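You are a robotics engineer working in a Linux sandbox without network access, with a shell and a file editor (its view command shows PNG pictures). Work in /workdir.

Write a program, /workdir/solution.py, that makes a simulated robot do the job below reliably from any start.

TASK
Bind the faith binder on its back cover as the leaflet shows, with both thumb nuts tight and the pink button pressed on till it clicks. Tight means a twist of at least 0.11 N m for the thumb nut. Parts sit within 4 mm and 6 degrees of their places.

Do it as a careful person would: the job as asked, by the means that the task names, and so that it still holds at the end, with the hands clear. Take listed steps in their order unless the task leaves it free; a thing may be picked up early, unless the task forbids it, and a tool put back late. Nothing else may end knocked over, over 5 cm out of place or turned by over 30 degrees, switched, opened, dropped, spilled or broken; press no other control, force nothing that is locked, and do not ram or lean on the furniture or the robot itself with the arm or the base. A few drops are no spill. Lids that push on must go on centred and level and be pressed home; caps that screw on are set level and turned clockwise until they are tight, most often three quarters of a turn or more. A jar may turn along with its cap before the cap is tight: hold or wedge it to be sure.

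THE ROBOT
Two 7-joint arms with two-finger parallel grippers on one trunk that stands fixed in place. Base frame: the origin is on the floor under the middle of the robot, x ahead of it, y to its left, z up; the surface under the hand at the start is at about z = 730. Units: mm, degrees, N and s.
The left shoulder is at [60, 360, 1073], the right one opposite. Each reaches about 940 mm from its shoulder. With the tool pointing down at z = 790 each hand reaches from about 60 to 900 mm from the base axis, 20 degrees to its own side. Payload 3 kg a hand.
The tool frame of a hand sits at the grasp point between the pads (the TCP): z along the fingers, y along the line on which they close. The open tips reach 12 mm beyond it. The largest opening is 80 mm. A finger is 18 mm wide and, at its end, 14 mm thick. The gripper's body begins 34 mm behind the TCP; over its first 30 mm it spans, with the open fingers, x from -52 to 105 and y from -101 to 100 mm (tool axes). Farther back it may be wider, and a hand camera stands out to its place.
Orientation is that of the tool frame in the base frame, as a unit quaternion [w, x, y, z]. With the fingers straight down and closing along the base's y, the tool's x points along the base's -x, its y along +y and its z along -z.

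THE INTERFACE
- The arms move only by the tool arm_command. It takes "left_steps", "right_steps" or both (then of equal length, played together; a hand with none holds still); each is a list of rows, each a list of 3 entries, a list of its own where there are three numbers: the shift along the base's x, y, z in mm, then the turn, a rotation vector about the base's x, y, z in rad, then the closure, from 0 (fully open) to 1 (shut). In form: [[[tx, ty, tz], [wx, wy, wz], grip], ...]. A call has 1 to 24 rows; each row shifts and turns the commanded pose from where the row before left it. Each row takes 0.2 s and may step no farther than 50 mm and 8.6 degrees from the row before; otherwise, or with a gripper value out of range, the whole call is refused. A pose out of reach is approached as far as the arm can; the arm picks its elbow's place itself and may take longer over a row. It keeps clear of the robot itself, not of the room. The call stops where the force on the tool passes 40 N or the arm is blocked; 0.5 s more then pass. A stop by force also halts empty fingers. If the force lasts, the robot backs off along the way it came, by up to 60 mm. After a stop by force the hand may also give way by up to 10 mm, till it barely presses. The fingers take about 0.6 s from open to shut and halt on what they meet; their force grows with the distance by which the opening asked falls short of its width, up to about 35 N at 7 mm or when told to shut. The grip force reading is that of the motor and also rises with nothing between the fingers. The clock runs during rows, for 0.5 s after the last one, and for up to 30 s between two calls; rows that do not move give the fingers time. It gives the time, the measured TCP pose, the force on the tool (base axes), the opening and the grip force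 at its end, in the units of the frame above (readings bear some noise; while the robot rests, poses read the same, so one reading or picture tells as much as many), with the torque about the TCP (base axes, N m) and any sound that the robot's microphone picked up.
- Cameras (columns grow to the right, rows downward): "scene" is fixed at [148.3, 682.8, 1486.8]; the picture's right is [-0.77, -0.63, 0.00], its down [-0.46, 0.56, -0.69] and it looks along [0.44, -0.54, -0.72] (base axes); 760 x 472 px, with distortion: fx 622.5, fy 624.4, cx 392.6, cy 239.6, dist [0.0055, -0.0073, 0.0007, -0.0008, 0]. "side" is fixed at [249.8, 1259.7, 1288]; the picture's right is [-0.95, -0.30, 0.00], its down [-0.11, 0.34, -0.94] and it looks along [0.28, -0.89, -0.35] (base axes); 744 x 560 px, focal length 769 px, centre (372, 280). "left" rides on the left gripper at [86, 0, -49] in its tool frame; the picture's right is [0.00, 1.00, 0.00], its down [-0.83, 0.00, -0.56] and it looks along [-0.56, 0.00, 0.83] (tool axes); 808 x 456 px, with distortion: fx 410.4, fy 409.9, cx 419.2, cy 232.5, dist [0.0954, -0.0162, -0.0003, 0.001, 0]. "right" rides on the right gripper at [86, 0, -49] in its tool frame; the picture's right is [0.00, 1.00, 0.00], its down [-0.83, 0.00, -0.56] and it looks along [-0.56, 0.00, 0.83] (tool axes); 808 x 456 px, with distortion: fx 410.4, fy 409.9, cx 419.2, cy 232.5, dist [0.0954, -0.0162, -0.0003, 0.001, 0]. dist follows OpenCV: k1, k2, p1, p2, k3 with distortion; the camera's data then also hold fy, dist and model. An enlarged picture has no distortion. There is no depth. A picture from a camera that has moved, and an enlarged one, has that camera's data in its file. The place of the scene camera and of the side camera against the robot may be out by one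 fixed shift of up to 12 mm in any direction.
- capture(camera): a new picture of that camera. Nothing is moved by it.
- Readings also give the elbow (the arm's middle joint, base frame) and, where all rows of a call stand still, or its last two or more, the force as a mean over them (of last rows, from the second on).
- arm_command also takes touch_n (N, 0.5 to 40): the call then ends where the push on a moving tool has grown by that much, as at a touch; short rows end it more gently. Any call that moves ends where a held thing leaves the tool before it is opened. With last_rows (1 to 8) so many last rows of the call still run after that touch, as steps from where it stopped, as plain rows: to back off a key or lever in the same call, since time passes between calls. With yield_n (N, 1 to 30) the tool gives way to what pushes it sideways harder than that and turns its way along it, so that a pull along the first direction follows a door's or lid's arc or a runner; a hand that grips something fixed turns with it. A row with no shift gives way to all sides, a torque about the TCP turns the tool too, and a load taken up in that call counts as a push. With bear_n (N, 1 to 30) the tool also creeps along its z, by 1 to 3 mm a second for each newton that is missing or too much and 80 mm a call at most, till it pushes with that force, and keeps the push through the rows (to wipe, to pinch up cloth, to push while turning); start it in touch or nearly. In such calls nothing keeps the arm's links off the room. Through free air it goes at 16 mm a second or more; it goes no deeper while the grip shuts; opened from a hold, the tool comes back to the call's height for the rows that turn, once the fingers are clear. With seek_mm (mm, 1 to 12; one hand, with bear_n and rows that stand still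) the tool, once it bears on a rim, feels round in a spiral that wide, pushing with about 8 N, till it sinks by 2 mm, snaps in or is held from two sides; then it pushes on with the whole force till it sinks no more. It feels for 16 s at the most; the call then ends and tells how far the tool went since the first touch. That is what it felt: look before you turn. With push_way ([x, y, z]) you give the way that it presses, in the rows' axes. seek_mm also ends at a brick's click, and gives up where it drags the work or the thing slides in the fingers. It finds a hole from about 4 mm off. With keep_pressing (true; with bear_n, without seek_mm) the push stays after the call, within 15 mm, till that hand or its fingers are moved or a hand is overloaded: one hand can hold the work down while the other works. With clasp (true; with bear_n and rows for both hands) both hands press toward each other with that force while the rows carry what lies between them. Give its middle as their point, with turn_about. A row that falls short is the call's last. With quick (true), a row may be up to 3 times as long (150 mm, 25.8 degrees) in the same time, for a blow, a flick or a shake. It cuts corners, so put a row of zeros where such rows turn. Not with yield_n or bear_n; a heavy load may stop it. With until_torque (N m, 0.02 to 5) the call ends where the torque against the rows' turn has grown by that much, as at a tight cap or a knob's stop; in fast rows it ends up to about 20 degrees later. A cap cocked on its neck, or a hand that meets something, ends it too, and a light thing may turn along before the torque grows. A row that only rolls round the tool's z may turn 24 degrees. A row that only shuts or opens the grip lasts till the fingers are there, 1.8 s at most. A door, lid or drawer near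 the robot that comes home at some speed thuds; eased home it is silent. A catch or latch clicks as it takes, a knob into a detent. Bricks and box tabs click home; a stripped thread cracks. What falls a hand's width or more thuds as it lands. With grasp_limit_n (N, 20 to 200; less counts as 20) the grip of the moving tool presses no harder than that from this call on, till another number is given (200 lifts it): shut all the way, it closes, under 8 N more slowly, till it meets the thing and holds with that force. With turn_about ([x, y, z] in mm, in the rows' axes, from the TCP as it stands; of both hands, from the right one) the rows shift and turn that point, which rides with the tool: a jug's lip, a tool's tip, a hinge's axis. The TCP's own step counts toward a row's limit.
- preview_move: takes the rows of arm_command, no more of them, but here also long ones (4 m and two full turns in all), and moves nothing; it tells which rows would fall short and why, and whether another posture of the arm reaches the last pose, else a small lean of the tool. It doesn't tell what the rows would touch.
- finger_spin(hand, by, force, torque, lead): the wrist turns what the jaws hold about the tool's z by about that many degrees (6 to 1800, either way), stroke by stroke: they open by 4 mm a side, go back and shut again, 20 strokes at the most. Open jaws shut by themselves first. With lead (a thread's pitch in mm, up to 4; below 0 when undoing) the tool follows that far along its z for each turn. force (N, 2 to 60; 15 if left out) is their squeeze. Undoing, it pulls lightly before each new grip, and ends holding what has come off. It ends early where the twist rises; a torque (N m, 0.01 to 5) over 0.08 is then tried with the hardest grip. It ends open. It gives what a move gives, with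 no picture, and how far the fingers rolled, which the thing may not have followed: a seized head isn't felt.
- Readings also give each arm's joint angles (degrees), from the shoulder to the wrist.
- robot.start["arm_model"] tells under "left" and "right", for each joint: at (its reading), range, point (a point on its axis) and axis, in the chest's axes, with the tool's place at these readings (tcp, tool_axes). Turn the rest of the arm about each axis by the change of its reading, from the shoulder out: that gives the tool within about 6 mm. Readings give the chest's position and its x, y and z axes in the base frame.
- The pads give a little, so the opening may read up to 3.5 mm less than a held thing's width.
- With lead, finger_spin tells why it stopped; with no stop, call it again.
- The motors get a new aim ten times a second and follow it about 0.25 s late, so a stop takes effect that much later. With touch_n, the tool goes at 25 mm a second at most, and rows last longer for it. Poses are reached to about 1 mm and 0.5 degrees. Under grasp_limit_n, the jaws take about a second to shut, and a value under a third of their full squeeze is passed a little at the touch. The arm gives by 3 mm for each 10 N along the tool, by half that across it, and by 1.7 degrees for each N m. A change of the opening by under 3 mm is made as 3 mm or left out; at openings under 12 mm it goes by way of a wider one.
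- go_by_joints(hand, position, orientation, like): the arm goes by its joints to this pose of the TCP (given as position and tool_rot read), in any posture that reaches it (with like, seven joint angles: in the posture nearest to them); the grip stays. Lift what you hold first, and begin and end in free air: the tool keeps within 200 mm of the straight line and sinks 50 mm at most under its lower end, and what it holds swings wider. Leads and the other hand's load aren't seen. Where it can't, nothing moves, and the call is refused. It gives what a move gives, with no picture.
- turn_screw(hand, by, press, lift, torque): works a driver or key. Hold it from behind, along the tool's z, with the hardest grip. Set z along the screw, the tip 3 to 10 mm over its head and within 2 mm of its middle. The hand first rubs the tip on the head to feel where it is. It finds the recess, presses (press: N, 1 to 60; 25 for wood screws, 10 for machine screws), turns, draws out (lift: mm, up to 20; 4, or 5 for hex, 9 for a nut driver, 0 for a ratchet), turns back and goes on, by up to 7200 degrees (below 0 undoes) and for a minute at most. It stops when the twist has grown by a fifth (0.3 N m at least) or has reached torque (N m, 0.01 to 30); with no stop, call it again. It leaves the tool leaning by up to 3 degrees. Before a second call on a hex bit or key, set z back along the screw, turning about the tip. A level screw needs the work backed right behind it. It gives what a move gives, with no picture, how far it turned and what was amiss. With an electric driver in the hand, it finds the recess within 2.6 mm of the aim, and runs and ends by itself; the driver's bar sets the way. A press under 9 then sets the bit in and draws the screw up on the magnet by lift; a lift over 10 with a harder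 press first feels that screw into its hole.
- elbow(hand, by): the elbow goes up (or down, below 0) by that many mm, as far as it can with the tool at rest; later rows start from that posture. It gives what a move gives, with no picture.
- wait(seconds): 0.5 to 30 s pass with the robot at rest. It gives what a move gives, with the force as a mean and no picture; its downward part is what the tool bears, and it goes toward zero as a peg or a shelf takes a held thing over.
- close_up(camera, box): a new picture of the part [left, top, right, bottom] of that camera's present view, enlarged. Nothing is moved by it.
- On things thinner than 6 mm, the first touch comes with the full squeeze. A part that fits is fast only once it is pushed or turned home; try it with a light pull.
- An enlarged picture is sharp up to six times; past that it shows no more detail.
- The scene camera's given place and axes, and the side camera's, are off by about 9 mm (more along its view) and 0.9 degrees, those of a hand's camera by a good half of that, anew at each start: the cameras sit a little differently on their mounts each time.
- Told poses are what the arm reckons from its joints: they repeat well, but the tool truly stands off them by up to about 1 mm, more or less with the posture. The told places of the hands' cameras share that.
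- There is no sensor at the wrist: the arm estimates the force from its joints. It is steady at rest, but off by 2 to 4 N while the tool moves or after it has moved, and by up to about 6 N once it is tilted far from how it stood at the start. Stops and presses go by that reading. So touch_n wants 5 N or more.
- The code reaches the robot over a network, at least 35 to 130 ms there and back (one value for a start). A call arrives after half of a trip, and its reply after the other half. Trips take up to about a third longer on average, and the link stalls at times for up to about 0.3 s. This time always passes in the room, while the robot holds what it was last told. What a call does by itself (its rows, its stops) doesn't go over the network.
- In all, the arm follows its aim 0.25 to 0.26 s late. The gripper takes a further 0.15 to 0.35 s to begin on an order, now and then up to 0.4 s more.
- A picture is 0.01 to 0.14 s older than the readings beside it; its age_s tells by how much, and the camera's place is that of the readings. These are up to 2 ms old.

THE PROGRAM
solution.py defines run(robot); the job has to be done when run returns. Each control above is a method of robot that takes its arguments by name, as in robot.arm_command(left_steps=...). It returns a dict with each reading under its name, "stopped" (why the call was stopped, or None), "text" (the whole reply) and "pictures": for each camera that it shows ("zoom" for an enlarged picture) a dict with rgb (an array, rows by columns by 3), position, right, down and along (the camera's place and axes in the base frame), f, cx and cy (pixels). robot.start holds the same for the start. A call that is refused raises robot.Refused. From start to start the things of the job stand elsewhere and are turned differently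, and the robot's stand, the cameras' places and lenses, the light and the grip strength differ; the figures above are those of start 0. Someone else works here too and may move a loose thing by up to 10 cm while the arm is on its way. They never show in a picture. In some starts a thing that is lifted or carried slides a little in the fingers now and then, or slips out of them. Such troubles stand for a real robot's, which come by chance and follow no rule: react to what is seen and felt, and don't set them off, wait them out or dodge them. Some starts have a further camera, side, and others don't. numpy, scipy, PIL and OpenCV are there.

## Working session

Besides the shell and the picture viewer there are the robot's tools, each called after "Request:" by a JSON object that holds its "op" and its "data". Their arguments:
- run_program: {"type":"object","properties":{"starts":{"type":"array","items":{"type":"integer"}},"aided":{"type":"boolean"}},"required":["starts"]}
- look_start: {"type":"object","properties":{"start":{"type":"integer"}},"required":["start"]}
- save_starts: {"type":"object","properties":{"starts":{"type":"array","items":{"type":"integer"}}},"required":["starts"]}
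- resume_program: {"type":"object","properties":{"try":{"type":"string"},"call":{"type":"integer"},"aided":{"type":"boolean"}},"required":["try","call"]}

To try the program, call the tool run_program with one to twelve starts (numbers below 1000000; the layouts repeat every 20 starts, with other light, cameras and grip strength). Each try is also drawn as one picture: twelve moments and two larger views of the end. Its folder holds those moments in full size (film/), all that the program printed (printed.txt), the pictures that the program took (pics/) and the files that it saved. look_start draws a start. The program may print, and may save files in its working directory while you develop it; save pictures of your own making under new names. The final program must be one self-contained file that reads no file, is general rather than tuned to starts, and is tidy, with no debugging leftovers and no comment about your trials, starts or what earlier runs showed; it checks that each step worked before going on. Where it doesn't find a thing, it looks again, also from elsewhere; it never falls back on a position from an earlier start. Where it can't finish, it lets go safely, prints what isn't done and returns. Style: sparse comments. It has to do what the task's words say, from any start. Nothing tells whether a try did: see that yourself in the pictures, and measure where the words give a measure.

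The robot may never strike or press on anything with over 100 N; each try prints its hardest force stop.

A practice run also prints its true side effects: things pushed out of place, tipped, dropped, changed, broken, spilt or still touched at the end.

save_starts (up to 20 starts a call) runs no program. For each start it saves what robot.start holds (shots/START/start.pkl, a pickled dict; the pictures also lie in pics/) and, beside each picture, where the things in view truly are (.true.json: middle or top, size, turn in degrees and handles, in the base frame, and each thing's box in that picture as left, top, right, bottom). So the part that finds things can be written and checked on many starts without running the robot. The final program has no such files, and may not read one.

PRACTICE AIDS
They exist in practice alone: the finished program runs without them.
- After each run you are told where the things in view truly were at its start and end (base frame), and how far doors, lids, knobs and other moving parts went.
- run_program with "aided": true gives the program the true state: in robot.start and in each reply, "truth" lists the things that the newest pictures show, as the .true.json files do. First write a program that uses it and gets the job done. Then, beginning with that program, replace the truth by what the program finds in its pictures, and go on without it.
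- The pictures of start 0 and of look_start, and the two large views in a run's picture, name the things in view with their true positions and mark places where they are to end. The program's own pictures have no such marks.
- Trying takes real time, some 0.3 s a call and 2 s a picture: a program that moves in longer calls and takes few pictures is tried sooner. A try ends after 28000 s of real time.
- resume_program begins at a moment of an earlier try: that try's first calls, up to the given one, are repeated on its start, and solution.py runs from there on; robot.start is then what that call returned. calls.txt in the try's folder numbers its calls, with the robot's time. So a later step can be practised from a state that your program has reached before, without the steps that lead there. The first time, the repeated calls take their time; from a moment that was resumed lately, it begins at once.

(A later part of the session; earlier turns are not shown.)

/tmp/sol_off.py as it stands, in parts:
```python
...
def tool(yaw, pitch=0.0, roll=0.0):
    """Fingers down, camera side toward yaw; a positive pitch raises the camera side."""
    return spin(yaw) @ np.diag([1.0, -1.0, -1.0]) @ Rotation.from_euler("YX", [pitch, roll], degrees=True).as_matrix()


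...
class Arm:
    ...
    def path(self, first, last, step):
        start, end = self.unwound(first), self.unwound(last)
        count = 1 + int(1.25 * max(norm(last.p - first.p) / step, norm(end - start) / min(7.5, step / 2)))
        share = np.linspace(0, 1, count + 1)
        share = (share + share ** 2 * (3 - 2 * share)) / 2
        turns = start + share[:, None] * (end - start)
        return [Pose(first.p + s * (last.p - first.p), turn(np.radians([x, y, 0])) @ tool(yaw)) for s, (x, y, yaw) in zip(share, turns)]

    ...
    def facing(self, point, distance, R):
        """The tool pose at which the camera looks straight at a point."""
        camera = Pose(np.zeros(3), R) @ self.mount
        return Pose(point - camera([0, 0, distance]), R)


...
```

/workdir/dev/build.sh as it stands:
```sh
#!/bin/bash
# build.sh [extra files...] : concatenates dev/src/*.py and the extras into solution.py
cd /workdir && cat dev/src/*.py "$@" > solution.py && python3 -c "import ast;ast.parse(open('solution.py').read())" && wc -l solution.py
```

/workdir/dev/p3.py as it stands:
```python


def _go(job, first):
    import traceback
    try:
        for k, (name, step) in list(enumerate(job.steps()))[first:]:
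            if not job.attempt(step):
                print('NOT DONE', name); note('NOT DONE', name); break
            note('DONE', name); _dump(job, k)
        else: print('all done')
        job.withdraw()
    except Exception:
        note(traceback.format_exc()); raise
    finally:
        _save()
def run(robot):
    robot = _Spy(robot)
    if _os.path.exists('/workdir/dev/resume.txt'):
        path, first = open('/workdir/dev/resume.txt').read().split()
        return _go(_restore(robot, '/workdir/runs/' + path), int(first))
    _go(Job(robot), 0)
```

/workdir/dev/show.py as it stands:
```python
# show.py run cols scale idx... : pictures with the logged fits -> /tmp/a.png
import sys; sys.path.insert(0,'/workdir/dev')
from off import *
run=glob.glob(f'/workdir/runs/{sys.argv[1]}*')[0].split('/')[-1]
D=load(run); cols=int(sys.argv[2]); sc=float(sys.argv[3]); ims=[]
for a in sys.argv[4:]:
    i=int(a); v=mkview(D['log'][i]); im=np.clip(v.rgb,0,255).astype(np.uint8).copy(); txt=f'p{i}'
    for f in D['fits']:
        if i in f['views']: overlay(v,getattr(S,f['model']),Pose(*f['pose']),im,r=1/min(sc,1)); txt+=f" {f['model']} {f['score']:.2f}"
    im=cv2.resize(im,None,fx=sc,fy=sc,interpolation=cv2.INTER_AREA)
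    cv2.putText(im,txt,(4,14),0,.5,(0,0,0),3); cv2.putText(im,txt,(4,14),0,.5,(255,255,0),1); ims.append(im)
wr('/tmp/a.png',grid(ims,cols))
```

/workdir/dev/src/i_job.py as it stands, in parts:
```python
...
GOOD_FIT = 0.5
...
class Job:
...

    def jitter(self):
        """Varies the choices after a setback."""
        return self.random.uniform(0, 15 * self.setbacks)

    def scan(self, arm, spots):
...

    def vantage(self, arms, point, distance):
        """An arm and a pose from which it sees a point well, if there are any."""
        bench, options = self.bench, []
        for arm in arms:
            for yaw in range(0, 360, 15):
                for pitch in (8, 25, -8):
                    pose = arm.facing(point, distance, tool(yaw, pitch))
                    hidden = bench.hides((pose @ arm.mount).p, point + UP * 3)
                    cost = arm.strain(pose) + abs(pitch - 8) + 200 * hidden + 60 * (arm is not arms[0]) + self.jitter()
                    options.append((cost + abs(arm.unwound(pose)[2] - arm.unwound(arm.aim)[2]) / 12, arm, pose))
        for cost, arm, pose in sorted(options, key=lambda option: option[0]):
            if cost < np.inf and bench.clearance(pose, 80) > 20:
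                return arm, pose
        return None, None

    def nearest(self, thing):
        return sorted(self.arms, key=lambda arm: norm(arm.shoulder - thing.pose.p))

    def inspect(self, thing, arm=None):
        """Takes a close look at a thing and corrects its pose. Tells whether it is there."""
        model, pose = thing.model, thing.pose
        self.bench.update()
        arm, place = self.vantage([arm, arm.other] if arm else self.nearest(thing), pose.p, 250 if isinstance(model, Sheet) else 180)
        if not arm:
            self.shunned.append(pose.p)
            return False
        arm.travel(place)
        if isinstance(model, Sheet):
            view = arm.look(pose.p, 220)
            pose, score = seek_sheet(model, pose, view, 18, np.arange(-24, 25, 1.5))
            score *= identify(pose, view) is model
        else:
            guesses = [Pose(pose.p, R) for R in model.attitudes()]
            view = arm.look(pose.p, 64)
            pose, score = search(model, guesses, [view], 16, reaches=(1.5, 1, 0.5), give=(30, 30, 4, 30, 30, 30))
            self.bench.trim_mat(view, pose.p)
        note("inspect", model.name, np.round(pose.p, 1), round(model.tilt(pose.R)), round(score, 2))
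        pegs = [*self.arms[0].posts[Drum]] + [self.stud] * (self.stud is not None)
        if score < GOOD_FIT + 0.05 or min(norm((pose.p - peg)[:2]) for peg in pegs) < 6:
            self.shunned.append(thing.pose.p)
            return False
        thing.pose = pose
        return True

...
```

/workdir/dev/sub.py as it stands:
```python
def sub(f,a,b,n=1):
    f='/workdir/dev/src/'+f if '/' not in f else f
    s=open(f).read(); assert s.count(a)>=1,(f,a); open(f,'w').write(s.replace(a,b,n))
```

```bash
cd /workdir; grep -B8 -A8 -E "SETBACK" runs/025_start50/notes.txt | cut -c1-170; echo;  grep -B8 -A8 -E "SETBACK" runs/025_start51/notes.txt | cut -c1-170; for r in runs/025_*; do echo $r; head -12 $r/notes.txt | grep -E "inspect|DONE find"; done
```

```text
[152|p46] thread 5.5 sunk 49.2 [-0.1 -0.2  1.8]
[153|p46] down 0.0 [-0.3  0.6 -0.3] [593.7 128.7 781. ]
[156|p47] seated spacer [-0.6  0.8  0.3] 0.3 0.84
[156|p47] DONE spacer 2 on the green page
[156|p47] === state 3 after call 156
[159|p48] inspect yellow page [727.5 250.3 741.2] 0 0.9
[162|p49] hover left yellow page [ 0.2 -0.2 -0.1] 0.85 [90. -0.  0.]
[166|p49] caught 0.0 38.5
[167|p49] SETBACK the yellow page was not caught
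[199|p61] seated yellow page [-2.3  1.2 -1. ] 2.3 0.0
[201|p62] inspect yellow page [678.8 279.8 740.9] 0 0.87
[204|p63] hover left yellow page [-0.2 -0.4 -0. ] 0.86 [88.  0.  0.]
[208|p63] caught 37.7 0.8
[211|p64] in hand [14.17  0.39 13.35] [-0.34  1.49 -0.95] [-0.4 -0.  -0.1] 1.0 37.7
[216|p65] in hand [14.24  0.39 13.19] [ 0.06 -0.   -0.16] [ 0.   0.6 -0. ] 1.0 37.7
[216|p65] thread 0.0 sunk 6.9 [ 0.5  0.  -0.7]
[217|p65] down 1.9 [ 1.9 -1.3  1.3] [635.7  67.8 771.5]

[200|p60] down 0.0 [-2.2 -0.8  1.2] [644.7  27.3 780.4]
[203|p61] seated spacer [ 0.3 -0.2  0.6] 0.2 0.83
[203|p61] DONE spacer 2 on the yellow page
[203|p61] === state 6 after call 203
[206|p62] inspect rainbow page [854.4 320.6 736.3] 2 0.53
[234|p74] inspect rainbow page [854.  320.9 736.6] 2 0.51
[248|p79] inspect rainbow page [854.3 320.7 736.1] 2 0.54
[276|p91] inspect rainbow page [854.  320.7 736.5] 2 0.54
[276|p91] SETBACK the rainbow page was not found
[293|p96] seated rainbow page [ 2.1  1.4 -0. ] 0.2 0.0
[295|p97] inspect rainbow page [851.6 321.7 741. ] 0 0.71
[295|p97] ferry left [155.   0.  -0.] [774. 260. 755.] [105.  -0.   0.]
[298|p98] hover left rainbow page [ 0.3 -0.  -0.2] 0.81 [155.   0.  -0.]
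[302|p98] caught 20.9 2.6
[309|p99] inspect rainbow page [779.6 247.8 741. ] 0 0.83
[313|p100] hover left rainbow page [-0.2 -0.1  0.1] 0.89 [-75.  -0.  -0.]
[317|p100] caught 21.2 2.3
runs/025_start50
[41|p19] DONE finding the binder
[44|p20] inspect thumb nut [510.8  91.3 744.2] 1 0.74
[59|p23] inspect thumb nut [531.7  39.2 744. ] 1 0.79
runs/025_start51
[41|p19] DONE finding the binder
[44|p20] inspect thumb nut [558.3 -65.3 744. ] 1 0.77
[59|p23] inspect green page [ 769.8 -404.4  740.5] 0 0.91
runs/025_start53
[41|p19] DONE finding the binder
[44|p20] inspect green page [ 727.3 -359.8  740.8] 0 0.93
runs/025_start54
[41|p19] DONE finding the binder
[44|p20] inspect green page [ 856.5 -342.   740.8] 0 0.88
runs/025_start55
[41|p19] DONE finding the binder
[44|p20] inspect thumb nut [517.4 155.8 744.2] 1 0.73
[62|p23] inspect green page [ 817.5 -265.7  740.6] 6 0.74
runs/025_start56
[41|p19] DONE finding the binder
[44|p20] inspect thumb nut [523.9  29.8 744.3] 1 0.76
[59|p23] inspect thumb nut [577.4 124.9 744.5] 0 0.74
```

```bash
cd /workdir; python3 dev/show.py 025_start51 2 0.75 62 74 97 98; cp /tmp/a.png /tmp/b.png; sed -n '/hover.*spacer/,/DONE spacer 2 on the green/p' runs/025_start50/notes.txt | sed -n '1,26p' | cut -c1-170; python3 dev/show.py 025_start50 2 0.6 44 45 46 47
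```

```text
[116|p37] hover right spacer [-0.2 -0.5 -0.2] 0.98 [-120.   -0.    0.]
[120|p38] at grip [ 0.07 -0.13  0.11] 0.99 [-0.3   0.36  8.85] 0.0
[121|p38] caught 13.2 0.3
[124|p39] in hand [-2.18  0.18  8.7 ] [-1.87 -0.18 -0.15] [-0.3  0.1 -0. ] 0.99 13.2
[129|p40] in hand [-2.07  0.21  8.63] [ 0.1   0.03 -0.07] [ 0.  0. -0.] 0.95 13.2
[129|p40] thread 0.0 sunk 6.6 [0.7 0.4 0.8]
[130|p40] down 0.0 [-0.2  0.1  1.7] [672.2 127.2 780.6]
[133|p41] seated spacer [-0.2 -1.   0.4] 0.1 0.84
[133|p41] DONE spacer 1 on the green page
[133|p41] === state 2 after call 133
[135|p42] inspect spacer [ 540.7 -115.8  743.8] 0 0.95
[138|p43] hover right spacer [ 0.4 -0.2 -0.3] 0.98 [-150.   -0.    0.]
[142|p44] at grip [-0.07 -0.37  0.01] 0.99 [-0.06  0.45  9.18] 0.0
[143|p44] caught 13.2 0.3
[146|p45] in hand [-2.48  0.2   9.04] [-2.41 -0.25 -0.14] [ 0.1 -0.9  0. ] 0.81 13.2
[151|p45]    < arm_command {'stopped': 'stopped in row 12 (right hand): it sank and bears again, or is held fr', 'the right tool went since the first touch': '[0.5, 0.0, 
[152|p46] in hand [-2.41  0.21  8.98] [ 0.06  0.01 -0.06] [ 0.2 -0.   0. ] 0.68 13.2
[152|p46] thread 5.5 sunk 49.2 [-0.1 -0.2  1.8]
[153|p46] down 0.0 [-0.3  0.6 -0.3] [593.7 128.7 781. ]
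[156|p47] seated spacer [-0.6  0.8  0.3] 0.3 0.84
[156|p47] DONE spacer 2 on the green page
[226|p68] hover right spacer [-0.2 -0.1  0.2] 0.99 [-150.   -0.    0.]
[230|p69] at grip [-0.07 -0.09  0.35] 0.97 [-0.04  0.17  8.74] 0.0
[231|p69] caught 13.2 0.3
[234|p70] in hand [-2.67  0.22  8.55] [-2.64  0.05 -0.2 ] [-0.2 -1.  -0. ] 0.78 13.2
[239|p70]    < arm_command {'stopped': 'stopped in row 12 (right hand): it sank and bears again, or is held fr', 'the right tool went since the first touch': '[2.4, -0.7,
```

View /tmp/b.png

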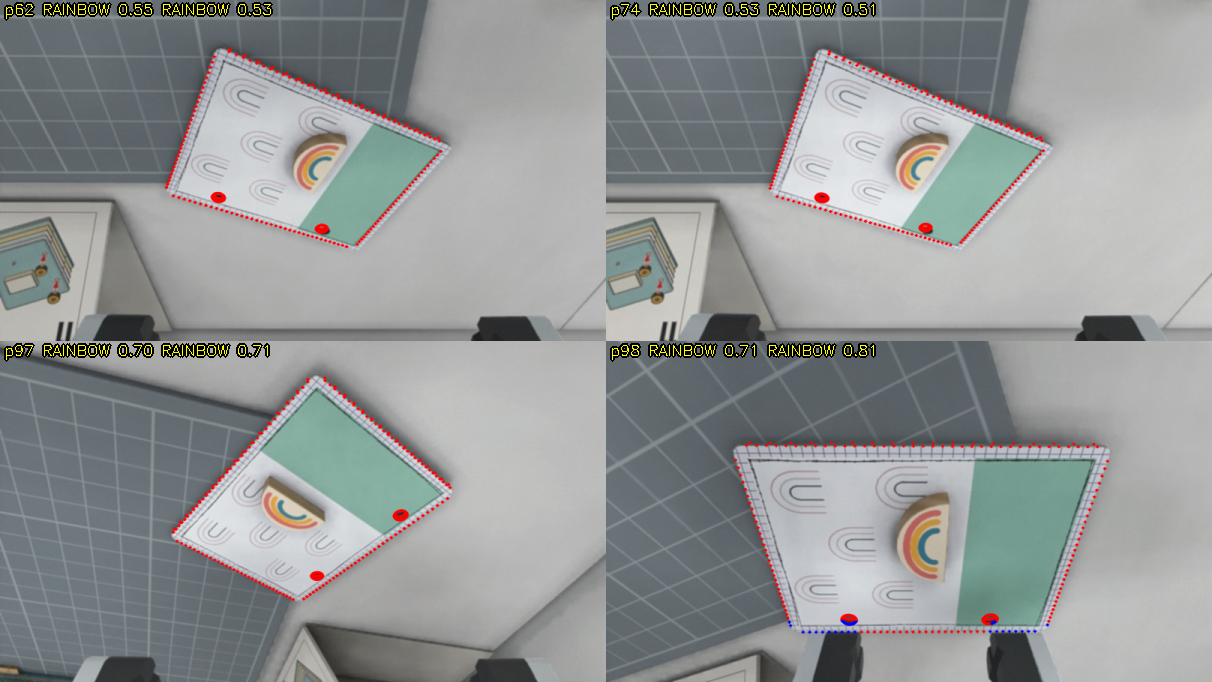

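View /tmp/a.png

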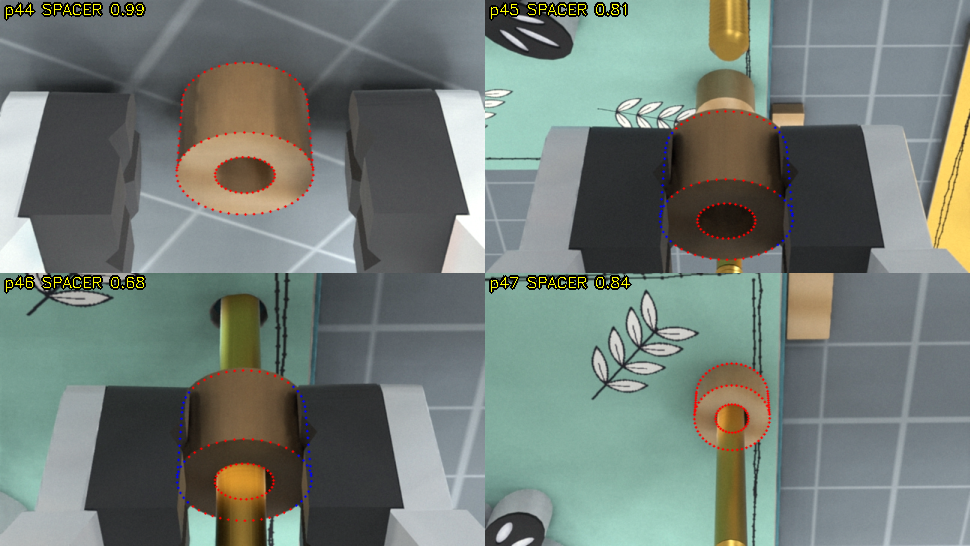

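```bash
cd /workdir; cat > /tmp/e.py <<'EOF'
import sys; sys.path.insert(0,'/workdir/dev')
from sub import sub
sub('i_job.py','''    def jitter(self):
        """Varies the choices after a setback."""
        return self.random.uniform(0, 15 * self.setbacks)
''','''    def jitter(self, misgivings=0):
        """Varies the choices after a setback."""
        return self.random.uniform(0, 15 * (self.setbacks + 2 * misgivings))
''')
sub('i_job.py','''    def vantage(self, arms, point, distance):
        """An arm and a pose from which it sees a point well, if there are any."""
        bench, options = self.bench, []
''','''    def vantage(self, arms, thing):
        """An arm and a pose from which it sees a thing well, if there are any."""
        bench, point, misgivings, options = self.bench, thing.pose.p, self.misgivings(thing), []
''')
sub('i_job.py','''pose = arm.facing(point, distance, tool(yaw, pitch))''','''pose = arm.facing(point, 250 if isinstance(thing.model, Sheet) else 180, tool(yaw, pitch))''')
sub('i_job.py','''60 * (arm is not arms[0]) + self.jitter()''','''60 * (arm is not arms[0]) + self.jitter(misgivings)''')
sub('i_job.py','''self.nearest(thing), pose.p, 250 if isinstance(model, Sheet) else 180)''','''self.nearest(thing), thing)''')
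sub('i_job.py','''        if score < GOOD_FIT + 0.05 or min(''','''        if score < GOOD_FIT + 0.05 * isinstance(model, Drum) or min(''')
EOF
python3 /tmp/e.py; dev/build.sh dev/dbg2.py dev/p3.py
```

```text
1741 solution.py
```

Request:
{"op": "run_program", "data": {"starts": [57,58,59,65,66,68]}}

```text
start 57: the program ran to its end; ended at 1204 s after 608 calls; force stops 0; side effects: none; picture: runs/026_start57/film.png
truly, at the start (base frame, mm): green album page middle [798.0, -294.0, 744.0], turned 147.0 degrees; wooden spacer middle [489.0, -60.0, 737.0], turned -89.0 degrees; wooden spacer middle [481.0, 191.0, 735.0], turned 170.0 degrees; yellow album page middle [727.0, 250.0, 744.0], turned -90.0 degrees; wooden spacer middle [540.0, -31.0, 743.0], turned 107.0 degrees; wooden spacer middle [487.0, -121.0, 738.0], turned 58.0 degrees; rainbow album page middle [816.0, 419.0, 744.0], turned -124.0 degrees; wooden spacer middle [432.0, 73.0, 735.0], turned -48.0 degrees; wooden spacer middle [481.0, 39.0, 735.0], turned 112.0 degrees; striped album page middle [727.0, -86.0, 744.0], turned -90.0 degrees; wooden spacer middle [521.0, 34.0, 743.0], turned -64.0 degrees; wooden spacer middle [362.0, 46.0, 735.0], turned 151.0 degrees; front cover middle [500.0, 431.0, 745.0], turned 166.0 degrees; thumb nut middle [505.0, 140.0, 744.0], turned -125.0 degrees; thumb nut middle [482.0, 283.0, 736.0], turned -32.0 degrees; pink cover button middle [481.0, -317.0, 735.0], turned -19.0 degrees
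truly, at the end (base frame, mm): green album page middle [634.0, 83.0, 748.0], turned -90.0 degrees; wooden spacer middle [596.0, 129.0, 776.0], turned 0.0 degrees; wooden spacer middle [595.0, 129.0, 763.0], turned 180.0 degrees; yellow album page middle [635.0, 82.0, 761.0], turned -90.0 degrees; wooden spacer middle [595.0, 129.0, 750.0], turned 59.0 degrees; wooden spacer middle [676.0, 129.0, 789.0], turned 122.0 degrees; rainbow album page middle [634.0, 83.0, 774.0], turned -91.0 degrees; wooden spacer middle [675.0, 129.0, 776.0], turned -119.0 degrees; wooden spacer middle [675.0, 128.0, 763.0], turned 118.0 degrees; striped album page middle [635.0, 84.0, 787.0], turned -90.0 degrees; wooden spacer middle [675.0, 128.0, 750.0], turned -66.0 degrees; wooden spacer middle [595.0, 129.0, 789.0], turned 89.0 degrees; front cover middle [636.0, 82.0, 801.0], turned -90.0 degrees; thumb nut middle [675.0, 129.0, 805.0], turned 170.0 degrees; thumb nut middle [595.0, 129.0, 805.0], turned -22.0 degrees; pink cover button middle [596.0, 69.0, 803.0], turned -18.0 degrees
setback: the thumb nut is no longer there
setback: the yellow page slipped out of the fingers
all done

start 58: the program ran to its end; ended at 1128 s after 539 calls; force stops 0; side effects: none; picture: runs/026_start58/film.png
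truly, at the start (base frame, mm): green album page middle [835.0, -401.0, 744.0], turned -22.0 degrees; wooden spacer middle [477.0, -24.0, 735.0], turned 122.0 degrees; wooden spacer middle [655.0, -429.0, 738.0], turned 30.0 degrees; yellow album page middle [777.0, 150.0, 744.0], turned -90.0 degrees; wooden spacer middle [534.0, -48.0, 735.0], turned 140.0 degrees; wooden spacer middle [649.0, -250.0, 743.0], turned 15.0 degrees; rainbow album page middle [720.0, 311.0, 744.0], turned -160.0 degrees; wooden spacer middle [498.0, -135.0, 735.0], turned -154.0 degrees; wooden spacer middle [627.0, -329.0, 743.0], turned -60.0 degrees; striped album page middle [765.0, -204.0, 744.0], turned -163.0 degrees; wooden spacer middle [532.0, -364.0, 737.0], turned -103.0 degrees; wooden spacer middle [511.0, -308.0, 735.0], turned 20.0 degrees; front cover middle [455.0, 214.0, 737.0], turned -19.0 degrees; thumb nut middle [537.0, -114.0, 739.0], turned 112.0 degrees; thumb nut middle [643.0, 70.0, 744.0], turned -38.0 degrees; pink cover button middle [615.0, -144.0, 743.0], turned -80.0 degrees
truly, at the end (base frame, mm): green album page middle [685.0, -17.0, 748.0], turned -90.0 degrees; wooden spacer middle [725.0, 28.0, 763.0], turned 177.0 degrees; wooden spacer middle [646.0, 29.0, 789.0], turned -89.0 degrees; yellow album page middle [684.0, -17.0, 761.0], turned -91.0 degrees; wooden spacer middle [725.0, 29.0, 750.0], turned 140.0 degrees; wooden spacer middle [645.0, 29.0, 763.0], turned 0.0 degrees; rainbow album page middle [685.0, -17.0, 774.0], turned -90.0 degrees; wooden spacer middle [645.0, 28.0, 750.0], turned -178.0 degrees; wooden spacer middle [646.0, 29.0, 776.0], turned -61.0 degrees; striped album page middle [686.0, -16.0, 787.0], turned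 -90.0 degrees; wooden spacer middle [725.0, 29.0, 789.0], turned -117.0 degrees; wooden spacer middle [725.0, 29.0, 776.0], turned 1.0 degrees; front cover middle [686.0, -18.0, 801.0], turned -90.0 degrees; thumb nut middle [645.0, 29.0, 805.0], turned 83.0 degrees; thumb nut middle [725.0, 29.0, 805.0], turned 125.0 degrees; pink cover button middle [646.0, -30.0, 803.0], turned -155.0 degrees
all done

start 59: the program ran to its end; ended at 943 s after 458 calls; force stops 0; side effects: none; picture: runs/026_start59/film.png
truly, at the start (base frame, mm): green album page middle [820.0, -377.0, 744.0], turned 2.0 degrees; wooden spacer middle [606.0, -414.0, 743.0], turned -102.0 degrees; wooden spacer middle [632.0, -239.0, 743.0], turned -161.0 degrees; yellow album page middle [777.0, 150.0, 744.0], turned -90.0 degrees; wooden spacer middle [530.0, -145.0, 737.0], turned -92.0 degrees; wooden spacer middle [594.0, -163.0, 743.0], turned -67.0 degrees; rainbow album page middle [750.0, 355.0, 744.0], turned -78.0 degrees; wooden spacer middle [508.0, 65.0, 735.0], turned -51.0 degrees; wooden spacer middle [408.0, -205.0, 735.0], turned 66.0 degrees; striped album page middle [777.0, -186.0, 744.0], turned -90.0 degrees; wooden spacer middle [644.0, -157.0, 743.0], turned 85.0 degrees; wooden spacer middle [494.0, -66.0, 735.0], turned 71.0 degrees; front cover middle [473.0, 307.0, 741.0], turned -13.0 degrees; thumb nut middle [555.0, 143.0, 744.0], turned 0.0 degrees; thumb nut middle [559.0, 89.0, 744.0], turned -155.0 degrees; pink cover button middle [538.0, -94.0, 740.0], turned 32.0 degrees
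truly, at the end (base frame, mm): green album page middle [685.0, -16.0, 748.0], turned -90.0 degrees; wooden spacer middle [645.0, 29.0, 789.0], turned -119.0 degrees; wooden spacer middle [645.0, 30.0, 776.0], turned -179.0 degrees; yellow album page middle [685.0, -17.0, 761.0], turned -90.0 degrees; wooden spacer middle [725.0, 29.0, 763.0], turned 119.0 degrees; wooden spacer middle [645.0, 29.0, 750.0], turned -80.0 degrees; rainbow album page middle [685.0, -16.0, 774.0], turned -90.0 degrees; wooden spacer middle [645.0, 29.0, 763.0], turned -96.0 degrees; wooden spacer middle [725.0, 29.0, 789.0], turned 36.0 degrees; striped album page middle [686.0, -16.0, 787.0], turned -90.0 degrees; wooden spacer middle [725.0, 28.0, 750.0], turned 57.0 degrees; wooden spacer middle [725.0, 29.0, 776.0], turned 120.0 degrees; front cover middle [686.0, -19.0, 801.0], turned -89.0 degrees; thumb nut middle [645.0, 29.0, 805.0], turned 22.0 degrees; thumb nut middle [725.0, 29.0, 805.0], turned -111.0 degrees; pink cover button middle [647.0, -31.0, 803.0], turned 12.0 degrees
all done

start 65: the program ran to its end; ended at 1107 s after 539 calls; force stops 0; side effects: none; picture: runs/026_start65/film.png
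truly, at the start (base frame, mm): green album page middle [820.0, -264.0, 744.0], turned -149.0 degrees; wooden spacer middle [477.0, 116.0, 735.0], turned -50.0 degrees; wooden spacer middle [554.0, -178.0, 743.0], turned -96.0 degrees; yellow album page middle [727.0, 250.0, 744.0], turned -90.0 degrees; wooden spacer middle [412.0, -75.0, 735.0], turned 22.0 degrees; wooden spacer middle [368.0, -43.0, 735.0], turned -74.0 degrees; rainbow album page middle [756.0, 415.0, 744.0], turned 158.0 degrees; wooden spacer middle [425.0, 92.0, 735.0], turned 178.0 degrees; wooden spacer middle [526.0, -38.0, 743.0], turned -111.0 degrees; striped album page middle [712.0, -67.0, 744.0], turned 86.0 degrees; wooden spacer middle [418.0, -193.0, 735.0], turned -45.0 degrees; wooden spacer middle [609.0, -318.0, 743.0], turned -59.0 degrees; front cover middle [504.0, 410.0, 745.0], turned -154.0 degrees; thumb nut middle [605.0, 174.0, 744.0], turned 26.0 degrees; thumb nut middle [433.0, 144.0, 736.0], turned 122.0 degrees; pink cover button middle [446.0, -9.0, 735.0], turned 74.0 degrees
truly, at the end (base frame, mm): green album page middle [635.0, 83.0, 748.0], turned -90.0 degrees; wooden spacer middle [675.0, 128.0, 750.0], turned -65.0 degrees; wooden spacer middle [595.0, 129.0, 776.0], turned -119.0 degrees; yellow album page middle [635.0, 83.0, 761.0], turned -90.0 degrees; wooden spacer middle [675.0, 129.0, 776.0], turned -22.0 degrees; wooden spacer middle [675.0, 128.0, 763.0], turned -2.0 degrees; rainbow album page middle [635.0, 83.0, 774.0], turned -90.0 degrees; wooden spacer middle [595.0, 129.0, 750.0], turned -153.0 degrees; wooden spacer middle [595.0, 128.0, 763.0], turned -121.0 degrees; striped album page middle [636.0, 83.0, 787.0], turned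 -90.0 degrees; wooden spacer middle [675.0, 129.0, 789.0], turned -61.0 degrees; wooden spacer middle [595.0, 129.0, 789.0], turned -60.0 degrees; front cover middle [637.0, 81.0, 801.0], turned -89.0 degrees; thumb nut middle [595.0, 129.0, 805.0], turned -77.0 degrees; thumb nut middle [675.0, 128.0, 805.0], turned 138.0 degrees; pink cover button middle [597.0, 68.0, 803.0], turned 90.0 degrees
setback: the spacer is no longer there
setback: the thumb nut has shifted in the fingers
all done

start 66: the program ran to its end; ended at 1222 s after 584 calls; force stops 0; side effects: none; picture: runs/026_start66/film.png
truly, at the start (base frame, mm): green album page middle [827.0, -236.0, 744.0], turned -90.0 degrees; wooden spacer middle [514.0, 21.0, 735.0], turned 98.0 degrees; wooden spacer middle [690.0, -5.0, 743.0], turned -143.0 degrees; yellow album page middle [827.0, 250.0, 744.0], turned -90.0 degrees; wooden spacer middle [576.0, -33.0, 737.0], turned 41.0 degrees; wooden spacer middle [584.0, -324.0, 735.0], turned 84.0 degrees; rainbow album page middle [916.0, 418.0, 744.0], turned -114.0 degrees; wooden spacer middle [628.0, -22.0, 743.0], turned -58.0 degrees; wooden spacer middle [468.0, -179.0, 735.0], turned 12.0 degrees; striped album page middle [794.0, -83.0, 744.0], turned 0.0 degrees; wooden spacer middle [440.0, -76.0, 735.0], turned 57.0 degrees; wooden spacer middle [537.0, 80.0, 735.0], turned 9.0 degrees; front cover middle [662.0, 408.0, 745.0], turned -6.0 degrees; thumb nut middle [619.0, 228.0, 744.0], turned -166.0 degrees; thumb nut middle [683.0, 256.0, 744.0], turned 75.0 degrees; pink cover button middle [610.0, -92.0, 743.0], turned -53.0 degrees
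truly, at the end (base frame, mm): green album page middle [735.0, 82.0, 748.0], turned -90.0 degrees; wooden spacer middle [695.0, 128.0, 763.0], turned 106.0 degrees; wooden spacer middle [775.0, 128.0, 750.0], turned -62.0 degrees; yellow album page middle [735.0, 82.0, 761.0], turned -90.0 degrees; wooden spacer middle [776.0, 129.0, 776.0], turned -120.0 degrees; wooden spacer middle [695.0, 129.0, 789.0], turned 61.0 degrees; rainbow album page middle [736.0, 83.0, 774.0], turned -90.0 degrees; wooden spacer middle [695.0, 128.0, 750.0], turned -30.0 degrees; wooden spacer middle [775.0, 129.0, 789.0], turned -1.0 degrees; striped album page middle [736.0, 83.0, 787.0], turned -90.0 degrees; wooden spacer middle [695.0, 129.0, 776.0], turned 61.0 degrees; wooden spacer middle [774.0, 128.0, 763.0], turned 57.0 degrees; front cover middle [736.0, 82.0, 801.0], turned -90.0 degrees; thumb nut middle [775.0, 129.0, 805.0], turned -137.0 degrees; thumb nut middle [695.0, 129.0, 805.0], turned 110.0 degrees; pink cover button middle [696.0, 70.0, 803.0], turned -53.0 degrees
all done

start 68: the program ran to its end; ended at 1020 s after 461 calls; force stops 0; side effects: none; picture: runs/026_start68/film.png
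truly, at the start (base frame, mm): green album page middle [790.0, -395.0, 744.0], turned -14.0 degrees; wooden spacer middle [437.0, 25.0, 735.0], turned 177.0 degrees; wooden spacer middle [596.0, -401.0, 743.0], turned -128.0 degrees; yellow album page middle [727.0, 100.0, 744.0], turned -90.0 degrees; wooden spacer middle [455.0, -408.0, 735.0], turned -30.0 degrees; wooden spacer middle [480.0, -331.0, 735.0], turned 107.0 degrees; rainbow album page middle [749.0, 267.0, 744.0], turned 151.0 degrees; wooden spacer middle [545.0, -252.0, 743.0], turned 143.0 degrees; wooden spacer middle [483.0, -60.0, 737.0], turned -89.0 degrees; striped album page middle [727.0, -236.0, 744.0], turned -90.0 degrees; wooden spacer middle [562.0, -186.0, 743.0], turned 99.0 degrees; wooden spacer middle [523.0, -142.0, 743.0], turned -123.0 degrees; front cover middle [558.0, 309.0, 745.0], turned -83.0 degrees; thumb nut middle [484.0, -129.0, 736.0], turned -10.0 degrees; thumb nut middle [600.0, -167.0, 744.0], turned 159.0 degrees; pink cover button middle [540.0, -438.0, 743.0], turned -113.0 degrees
truly, at the end (base frame, mm): green album page middle [636.0, -67.0, 748.0], turned -90.0 degrees; wooden spacer middle [675.0, -21.0, 776.0], turned -139.0 degrees; wooden spacer middle [676.0, -21.0, 789.0], turned -119.0 degrees; yellow album page middle [635.0, -68.0, 761.0], turned -90.0 degrees; wooden spacer middle [596.0, -20.0, 789.0], turned -30.0 degrees; wooden spacer middle [596.0, -21.0, 776.0], turned 118.0 degrees; rainbow album page middle [636.0, -67.0, 774.0], turned -90.0 degrees; wooden spacer middle [596.0, -21.0, 763.0], turned 121.0 degrees; wooden spacer middle [675.0, -22.0, 763.0], turned -61.0 degrees; striped album page middle [637.0, -67.0,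 787.0], turned -90.0 degrees; wooden spacer middle [596.0, -22.0, 750.0], turned 84.0 degrees; wooden spacer middle [675.0, -21.0, 750.0], turned -153.0 degrees; front cover middle [637.0, -69.0, 801.0], turned -89.0 degrees; thumb nut middle [676.0, -21.0, 805.0], turned -10.0 degrees; thumb nut middle [596.0, -21.0, 805.0], turned 172.0 degrees; pink cover button middle [597.0, -81.0, 803.0], turned -113.0 degrees
all done
```

```bash
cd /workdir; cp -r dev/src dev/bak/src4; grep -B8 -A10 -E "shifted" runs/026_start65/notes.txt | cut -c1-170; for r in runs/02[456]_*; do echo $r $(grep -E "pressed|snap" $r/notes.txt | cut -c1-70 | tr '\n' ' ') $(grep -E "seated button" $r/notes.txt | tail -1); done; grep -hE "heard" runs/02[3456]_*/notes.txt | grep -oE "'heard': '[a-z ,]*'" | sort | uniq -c
```

```text
[394|p104] seated front cover [-0.   1.2 -0.5] 0.3 0.73
[394|p104] DONE the front cover
[394|p104] === state 13 after call 394
[396|p105] inspect thumb nut [434.1 144.  735.6] 1 0.7
[399|p106] hover left thumb nut [-0.3  0.4 -0.1] 0.67 [165.  -0.   0.]
[403|p107] at grip [-0.3  -0.26  0.71] 0.79 [ 0.33 -0.38  7.37] 0.0
[404|p107] caught 21.1 -1.8
[407|p108] in hand [7.7  2.36 7.14] [ 7.37  2.73 -0.23] [ 1.4 -1.1 -0. ] 0.35 20.8
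[407|p108] SETBACK the thumb nut has shifted in the fingers
[443|p120] seated thumb nut [-4.5  1.4  3.3] 1.4 0.28
[445|p121] inspect thumb nut [470.2  74.8 735.8] 1 0.71
[448|p122] hover left thumb nut [-0.1 -0.3 -0. ] 0.69 [165.  -0.   0.]
[452|p123] at grip [-0.26 -0.13  0.26] 0.82 [-0.49 -0.38  8.96] 0.0
[453|p123] caught 21.1 -1.6
[456|p124] in hand [-0.87  0.53  8.9 ] [-0.38  0.9  -0.06] [-1.1  0.2  0. ] 0.85 21.1
[461|p125] in hand [-0.74  0.54  8.82] [ 0.13  0.01 -0.07] [ 0.6  1.  -0. ] 0.85 21.1
[461|p125] thread 0.0 sunk 6.4 [-0.1  0.1  2.4]
[462|p125]    < finger_spin {'fingers rolled': '1140.0', 'strokes': '7'}
[465|p126] seated thumb nut [-0.6 -0.2  5.2] 0.9 0.79
runs/024_start41 [552|p149] < arm_command {'heard': 'snap'} [553|p149] pressed True [ 0.1 -3.2 5.2] [594.4 19.1 809.7] [556|p150] seated button [0.2 0.9 0.8] 2.1 0.84
runs/024_start42 [472|p127] < arm_command {'heard': 'snap'} [473|p127] pressed True [0.3 1.9 4.5] [595.9 68.2 809. ] [476|p128] seated button [1.3 0.7 0.4] 1.6 0.83
runs/024_start43 [573|p162] < arm_command {'heard': 'snap'} [574|p162] pressed True [-1.6 -2.3 4.3] [596.6 68.9 811. ] [577|p163] seated button [0.2 0.1 0.9] 1.7 0.84
runs/024_start44 [512|p130] < arm_command {'heard': 'snap'} [513|p130] pressed True [-3.2 0.9 4.6] [648.7 68.9 810.3] [516|p131] seated button [0.8 0.3 0.6] 2.2 0.78
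runs/024_start45
runs/024_start47 [503|p140] < arm_command {'heard': 'snap'} [504|p140] pressed True [-0.7 0.8 4. ] [594.5 19.2 809.4] [507|p141] seated button [-0.2 -2.7 0.5] 1.9 0.81
runs/024_start48
runs/024_start49 [447|p119] < arm_command {'stopped': 'stopped in row 12 (right hand [448|p119] pressed True [-0.4 -1.5 3.4] [592.4 18.9 813.3] [451|p120] seated button [-1.6 -0.2 0.5] 2.0 0.73
runs/025_start50 [508|p139] < arm_command {'heard': 'snap'} [509|p139] pressed True [-0.1 -2.5 3.8] [597.7 67.9 811.6] [512|p140] seated button [ 1.4 -1.6 1.1] 1.7 0.77
runs/025_start51 [556|p159] < arm_command {'heard': 'snap'} [557|p159] pressed True [-1.3 1. 4.5] [645.6 -31.5 810. ] [560|p160] seated button [0.3 0.8 0.9] 1.7 0.8
runs/025_start53 [529|p143] < arm_command {'stopped': 'stopped in row 12 (left hand) [530|p143] pressed True [-1.6 0.4 4. ] [593.9 -33.1 810.6] [533|p144] seated button [-0.5 -1.9 0.6] 1.9 0.85
runs/025_start54 [417|p114] < arm_command {'heard': 'snap'} [418|p114] pressed True [1.1 0. 4.3] [643.2 -29.9 808.9] [421|p115] seated button [ 0.7 -0.2 0.7] 1.6 0.81
runs/025_start55 [508|p137] < arm_command {'heard': 'snap'} [509|p137] pressed True [-2. -0.5 4.4] [594.7 68.5 810.2] [512|p138] seated button [-0.5 0.9 0.9] 1.7 0.78
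runs/025_start56 [512|p139] < arm_command {'heard': 'snap'} [513|p139] pressed True [-0.1 0.4 3.8] [594.8 19. 810.7] [516|p140] seated button [0.1 0.9 0.4] 1.8 0.79
runs/026_start57 [599|p156] < arm_command {'heard': 'snap'} [600|p156] pressed True [-2.2 -1.8 4.8] [595.2 68.8 810.1] [603|p157] seated button [0.4 1.1 0.9] 1.9 0.78
runs/026_start58 [530|p132] < arm_command {'heard': 'snap'} [531|p132] pressed True [0.6 2.8 4.3] [641. -30.9 810.6] [534|p133] seated button [0. 1.7 1.4] 1.8 0.81
runs/026_start59 [449|p120] < arm_command {'heard': 'snap'} [450|p120] pressed True [1.6 0.7 3.9] [648.5 -30.8 810.2] [453|p121] seated button [ 0.9 -0.3 0.8] 1.8 0.77
runs/026_start65 [529|p142] < arm_command {'heard': 'snap'} [530|p142] pressed True [-1.1 -2.3 3.7] [596.4 68.4 811.5] [533|p143] seated button [ 1. -1.2 1. ] 1.9 0.81
runs/026_start66 [575|p140] < arm_command {'heard': 'snap'} [576|p140] pressed True [ 0.4 -2. 3.5] [696.5 68.3 810. ] [579|p141] seated button [0.4 0.7 0.9] 1.6 0.76
runs/026_start68 [452|p120] < arm_command {'heard': 'snap'} [453|p120] pressed True [-1.3 0.2 4.2] [597. -81.6 810.2] [456|p121] seated button [ 0.5 -0.7 0.1] 1.3 0.8
      3 'heard': 'pop'
     23 'heard': 'snap'
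      3 'heard': 'thud'
```

```bash
cd /workdir; for r in runs/02[456]_*; do echo $r $(grep -E "finger_spin" $r/notes.txt | sed -E "s/.*(torque asked for|finger_spin \{)/\1/; s/'//g; s/fingers rolled: //; s/torque asked for/T/; s/finger_spin \{//; s/strokes: //; s/\}/;/" | tr '\n' ' '); done; cat runs/026_start68/printed.txt; grep -hE "inspect.* (0\.[0-5][0-9]*|0)$" runs/02[56]_*/notes.txt | cut -c1-120
```

```text
runs/024_start41 980.0, 6; 970.0, 6; T, 220.0, 3; 1150.0, 7; T, 1038.0, 8; T, 12.0, 2;
runs/024_start42 1140.0, 7; T, 1029.0, 8; 1150.0, 7; T, 1039.0, 8; T, 39.0, 2;
runs/024_start43 1140.0, 7; T, 1028.0, 8; 970.0, 6; 970.0, 6; T, 219.0, 3; T, 29.0, 2;
runs/024_start44 1130.0, 7; T, 1044.0, 8; 980.0, 6; 970.0, 6; T, 219.0, 3; 471.0, 8; T, 11.0, 2;
runs/024_start45 1140.0, 7; T, 1055.0, 8;
runs/024_start47 1140.0, 7; T, 1004.0, 8; 1150.0, 7; T, 1013.0, 8; T, 22.0, 2;
runs/024_start48
runs/024_start49 1140.0, 7; T, 1028.0, 8; 1150.0, 7; T, 1013.0, 8; T, 1.0, 2;
runs/025_start50 1140.0, 7; T, 1029.0, 8; 1150.0, 7; T, 1013.0, 8; T, 2.0, 2;
runs/025_start51 1130.0, 7; T, 1029.0, 8; 1150.0, 7; T, 1013.0, 8; T, 1.0, 2;
runs/025_start53 1140.0, 7; T, 1054.0, 8; 990.0, 7; 990.0, 7; T, 185.0, 4; T, 11.0, 2;
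runs/025_start54 1140.0, 7; T, 1028.0, 8; 1150.0, 7; T, 1006.0, 8; T, 2.0, 2;
runs/025_start55 1140.0, 7; T, 1003.0, 8; 1150.0, 7; T, 1013.0, 8; T, 245.0, 5;
runs/025_start56 1140.0, 7; T, 1029.0, 8; 1150.0, 7; T, 1013.0, 8; T, 39.0, 2;
runs/026_start57 1140.0, 7; T, 1029.0, 8; 1150.0, 7; T, 1013.0, 8; T, 40.0, 2;
runs/026_start58 980.0, 6; 980.0, 6; T, 202.0, 3; 990.0, 7; 990.0, 7; T, 152.0, 4; T, 38.0, 2;
runs/026_start59 1130.0, 7; T, 1029.0, 8; 1150.0, 7; T, 1013.0, 8; T, 1.0, 2;
runs/026_start65 1140.0, 7; T, 1055.0, 8; 1150.0, 7; T, 1054.0, 8; T, 22.0, 2;
runs/026_start66 1120.0, 7; T, 1070.0, 8; 1140.0, 7; T, 1029.0, 8; T, 271.0, 5;
runs/026_start68 1140.0, 7; T, 1028.0, 8; 1160.0, 7; T, 939.0, 7; T, 30.0, 2;
all done
[76|p26] inspect green page [ 708.6 -277.3  735.5] 4 0.37
[148|p45] inspect spacer [ 527.8 -149.5  735. ] 90 0.0
[206|p62] inspect rainbow page [854.4 320.6 736.3] 2 0.53
[234|p74] inspect rainbow page [854.  320.9 736.6] 2 0.51
[248|p79] inspect rainbow page [854.3 320.7 736.1] 2 0.54
[276|p91] inspect rainbow page [854.  320.7 736.5] 2 0.54
[211|p60] inspect rainbow page [ 820.1 -317.9  737.4] 14 0.0
[352|p96] inspect spacer [404.1 133.4 735. ] 90 0.3
```

```bash
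cd /workdir && cat dev/final.sh && cat dev/final.py && sh dev/final.sh; wc solution.py && ls dev runs | head -100
```

```text
#!/bin/bash
# builds the final solution.py: no note() lines, final run()
cd /workdir && cat dev/src/*.py dev/final.py | grep -v '^\s*note(' > solution.py && python3 -c "import ast;ast.parse(open('solution.py').read())" && wc -l solution.py


def run(robot):
    job = Job(robot)
    steps = job.steps()
    while steps and job.attempt(steps[0][1]):
        steps.pop(0)
    job.withdraw()
    print("Not done: " + ", ".join(name for name, _ in steps) if steps else "The binder is bound.")
1648 solution.py
 1648  9605 80524 solution.py
dev:
bak
base0.py
build.sh
c_arm_old.py
collect.py
dbg.py
dbg2.py
final.py
final.sh
kin.py
mont.py
off.py
p1.py
p2.py
p3.py
p4.py
p5.py
probe0.py
show.py
src
st.py
sub.py
tr.py

runs:
002_start0
003_start0
004_start0
005_start0
006_start12
006_start2
007_start1
007_start13
007_start17
007_start18
007_start19
007_start2
007_start6
007_start9
008_start2
009_start9
010_start6
011_start9
012_start9
013_start9
014_start9
015_start9
016_start9
017_start9
018_start20
018_start26
018_start32
018_start39
019_start20
020_start20
021_start32
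022_start32
023_start40
023_start46
023_start52
024_start41
024_start42
024_start43
024_start44
024_start45
024_start47
024_start48
024_start49
025_start50
025_start51
025_start53
025_start54
025_start55
025_start56
026_start57
026_start58
026_start59
026_start65
026_start66
026_start68
```

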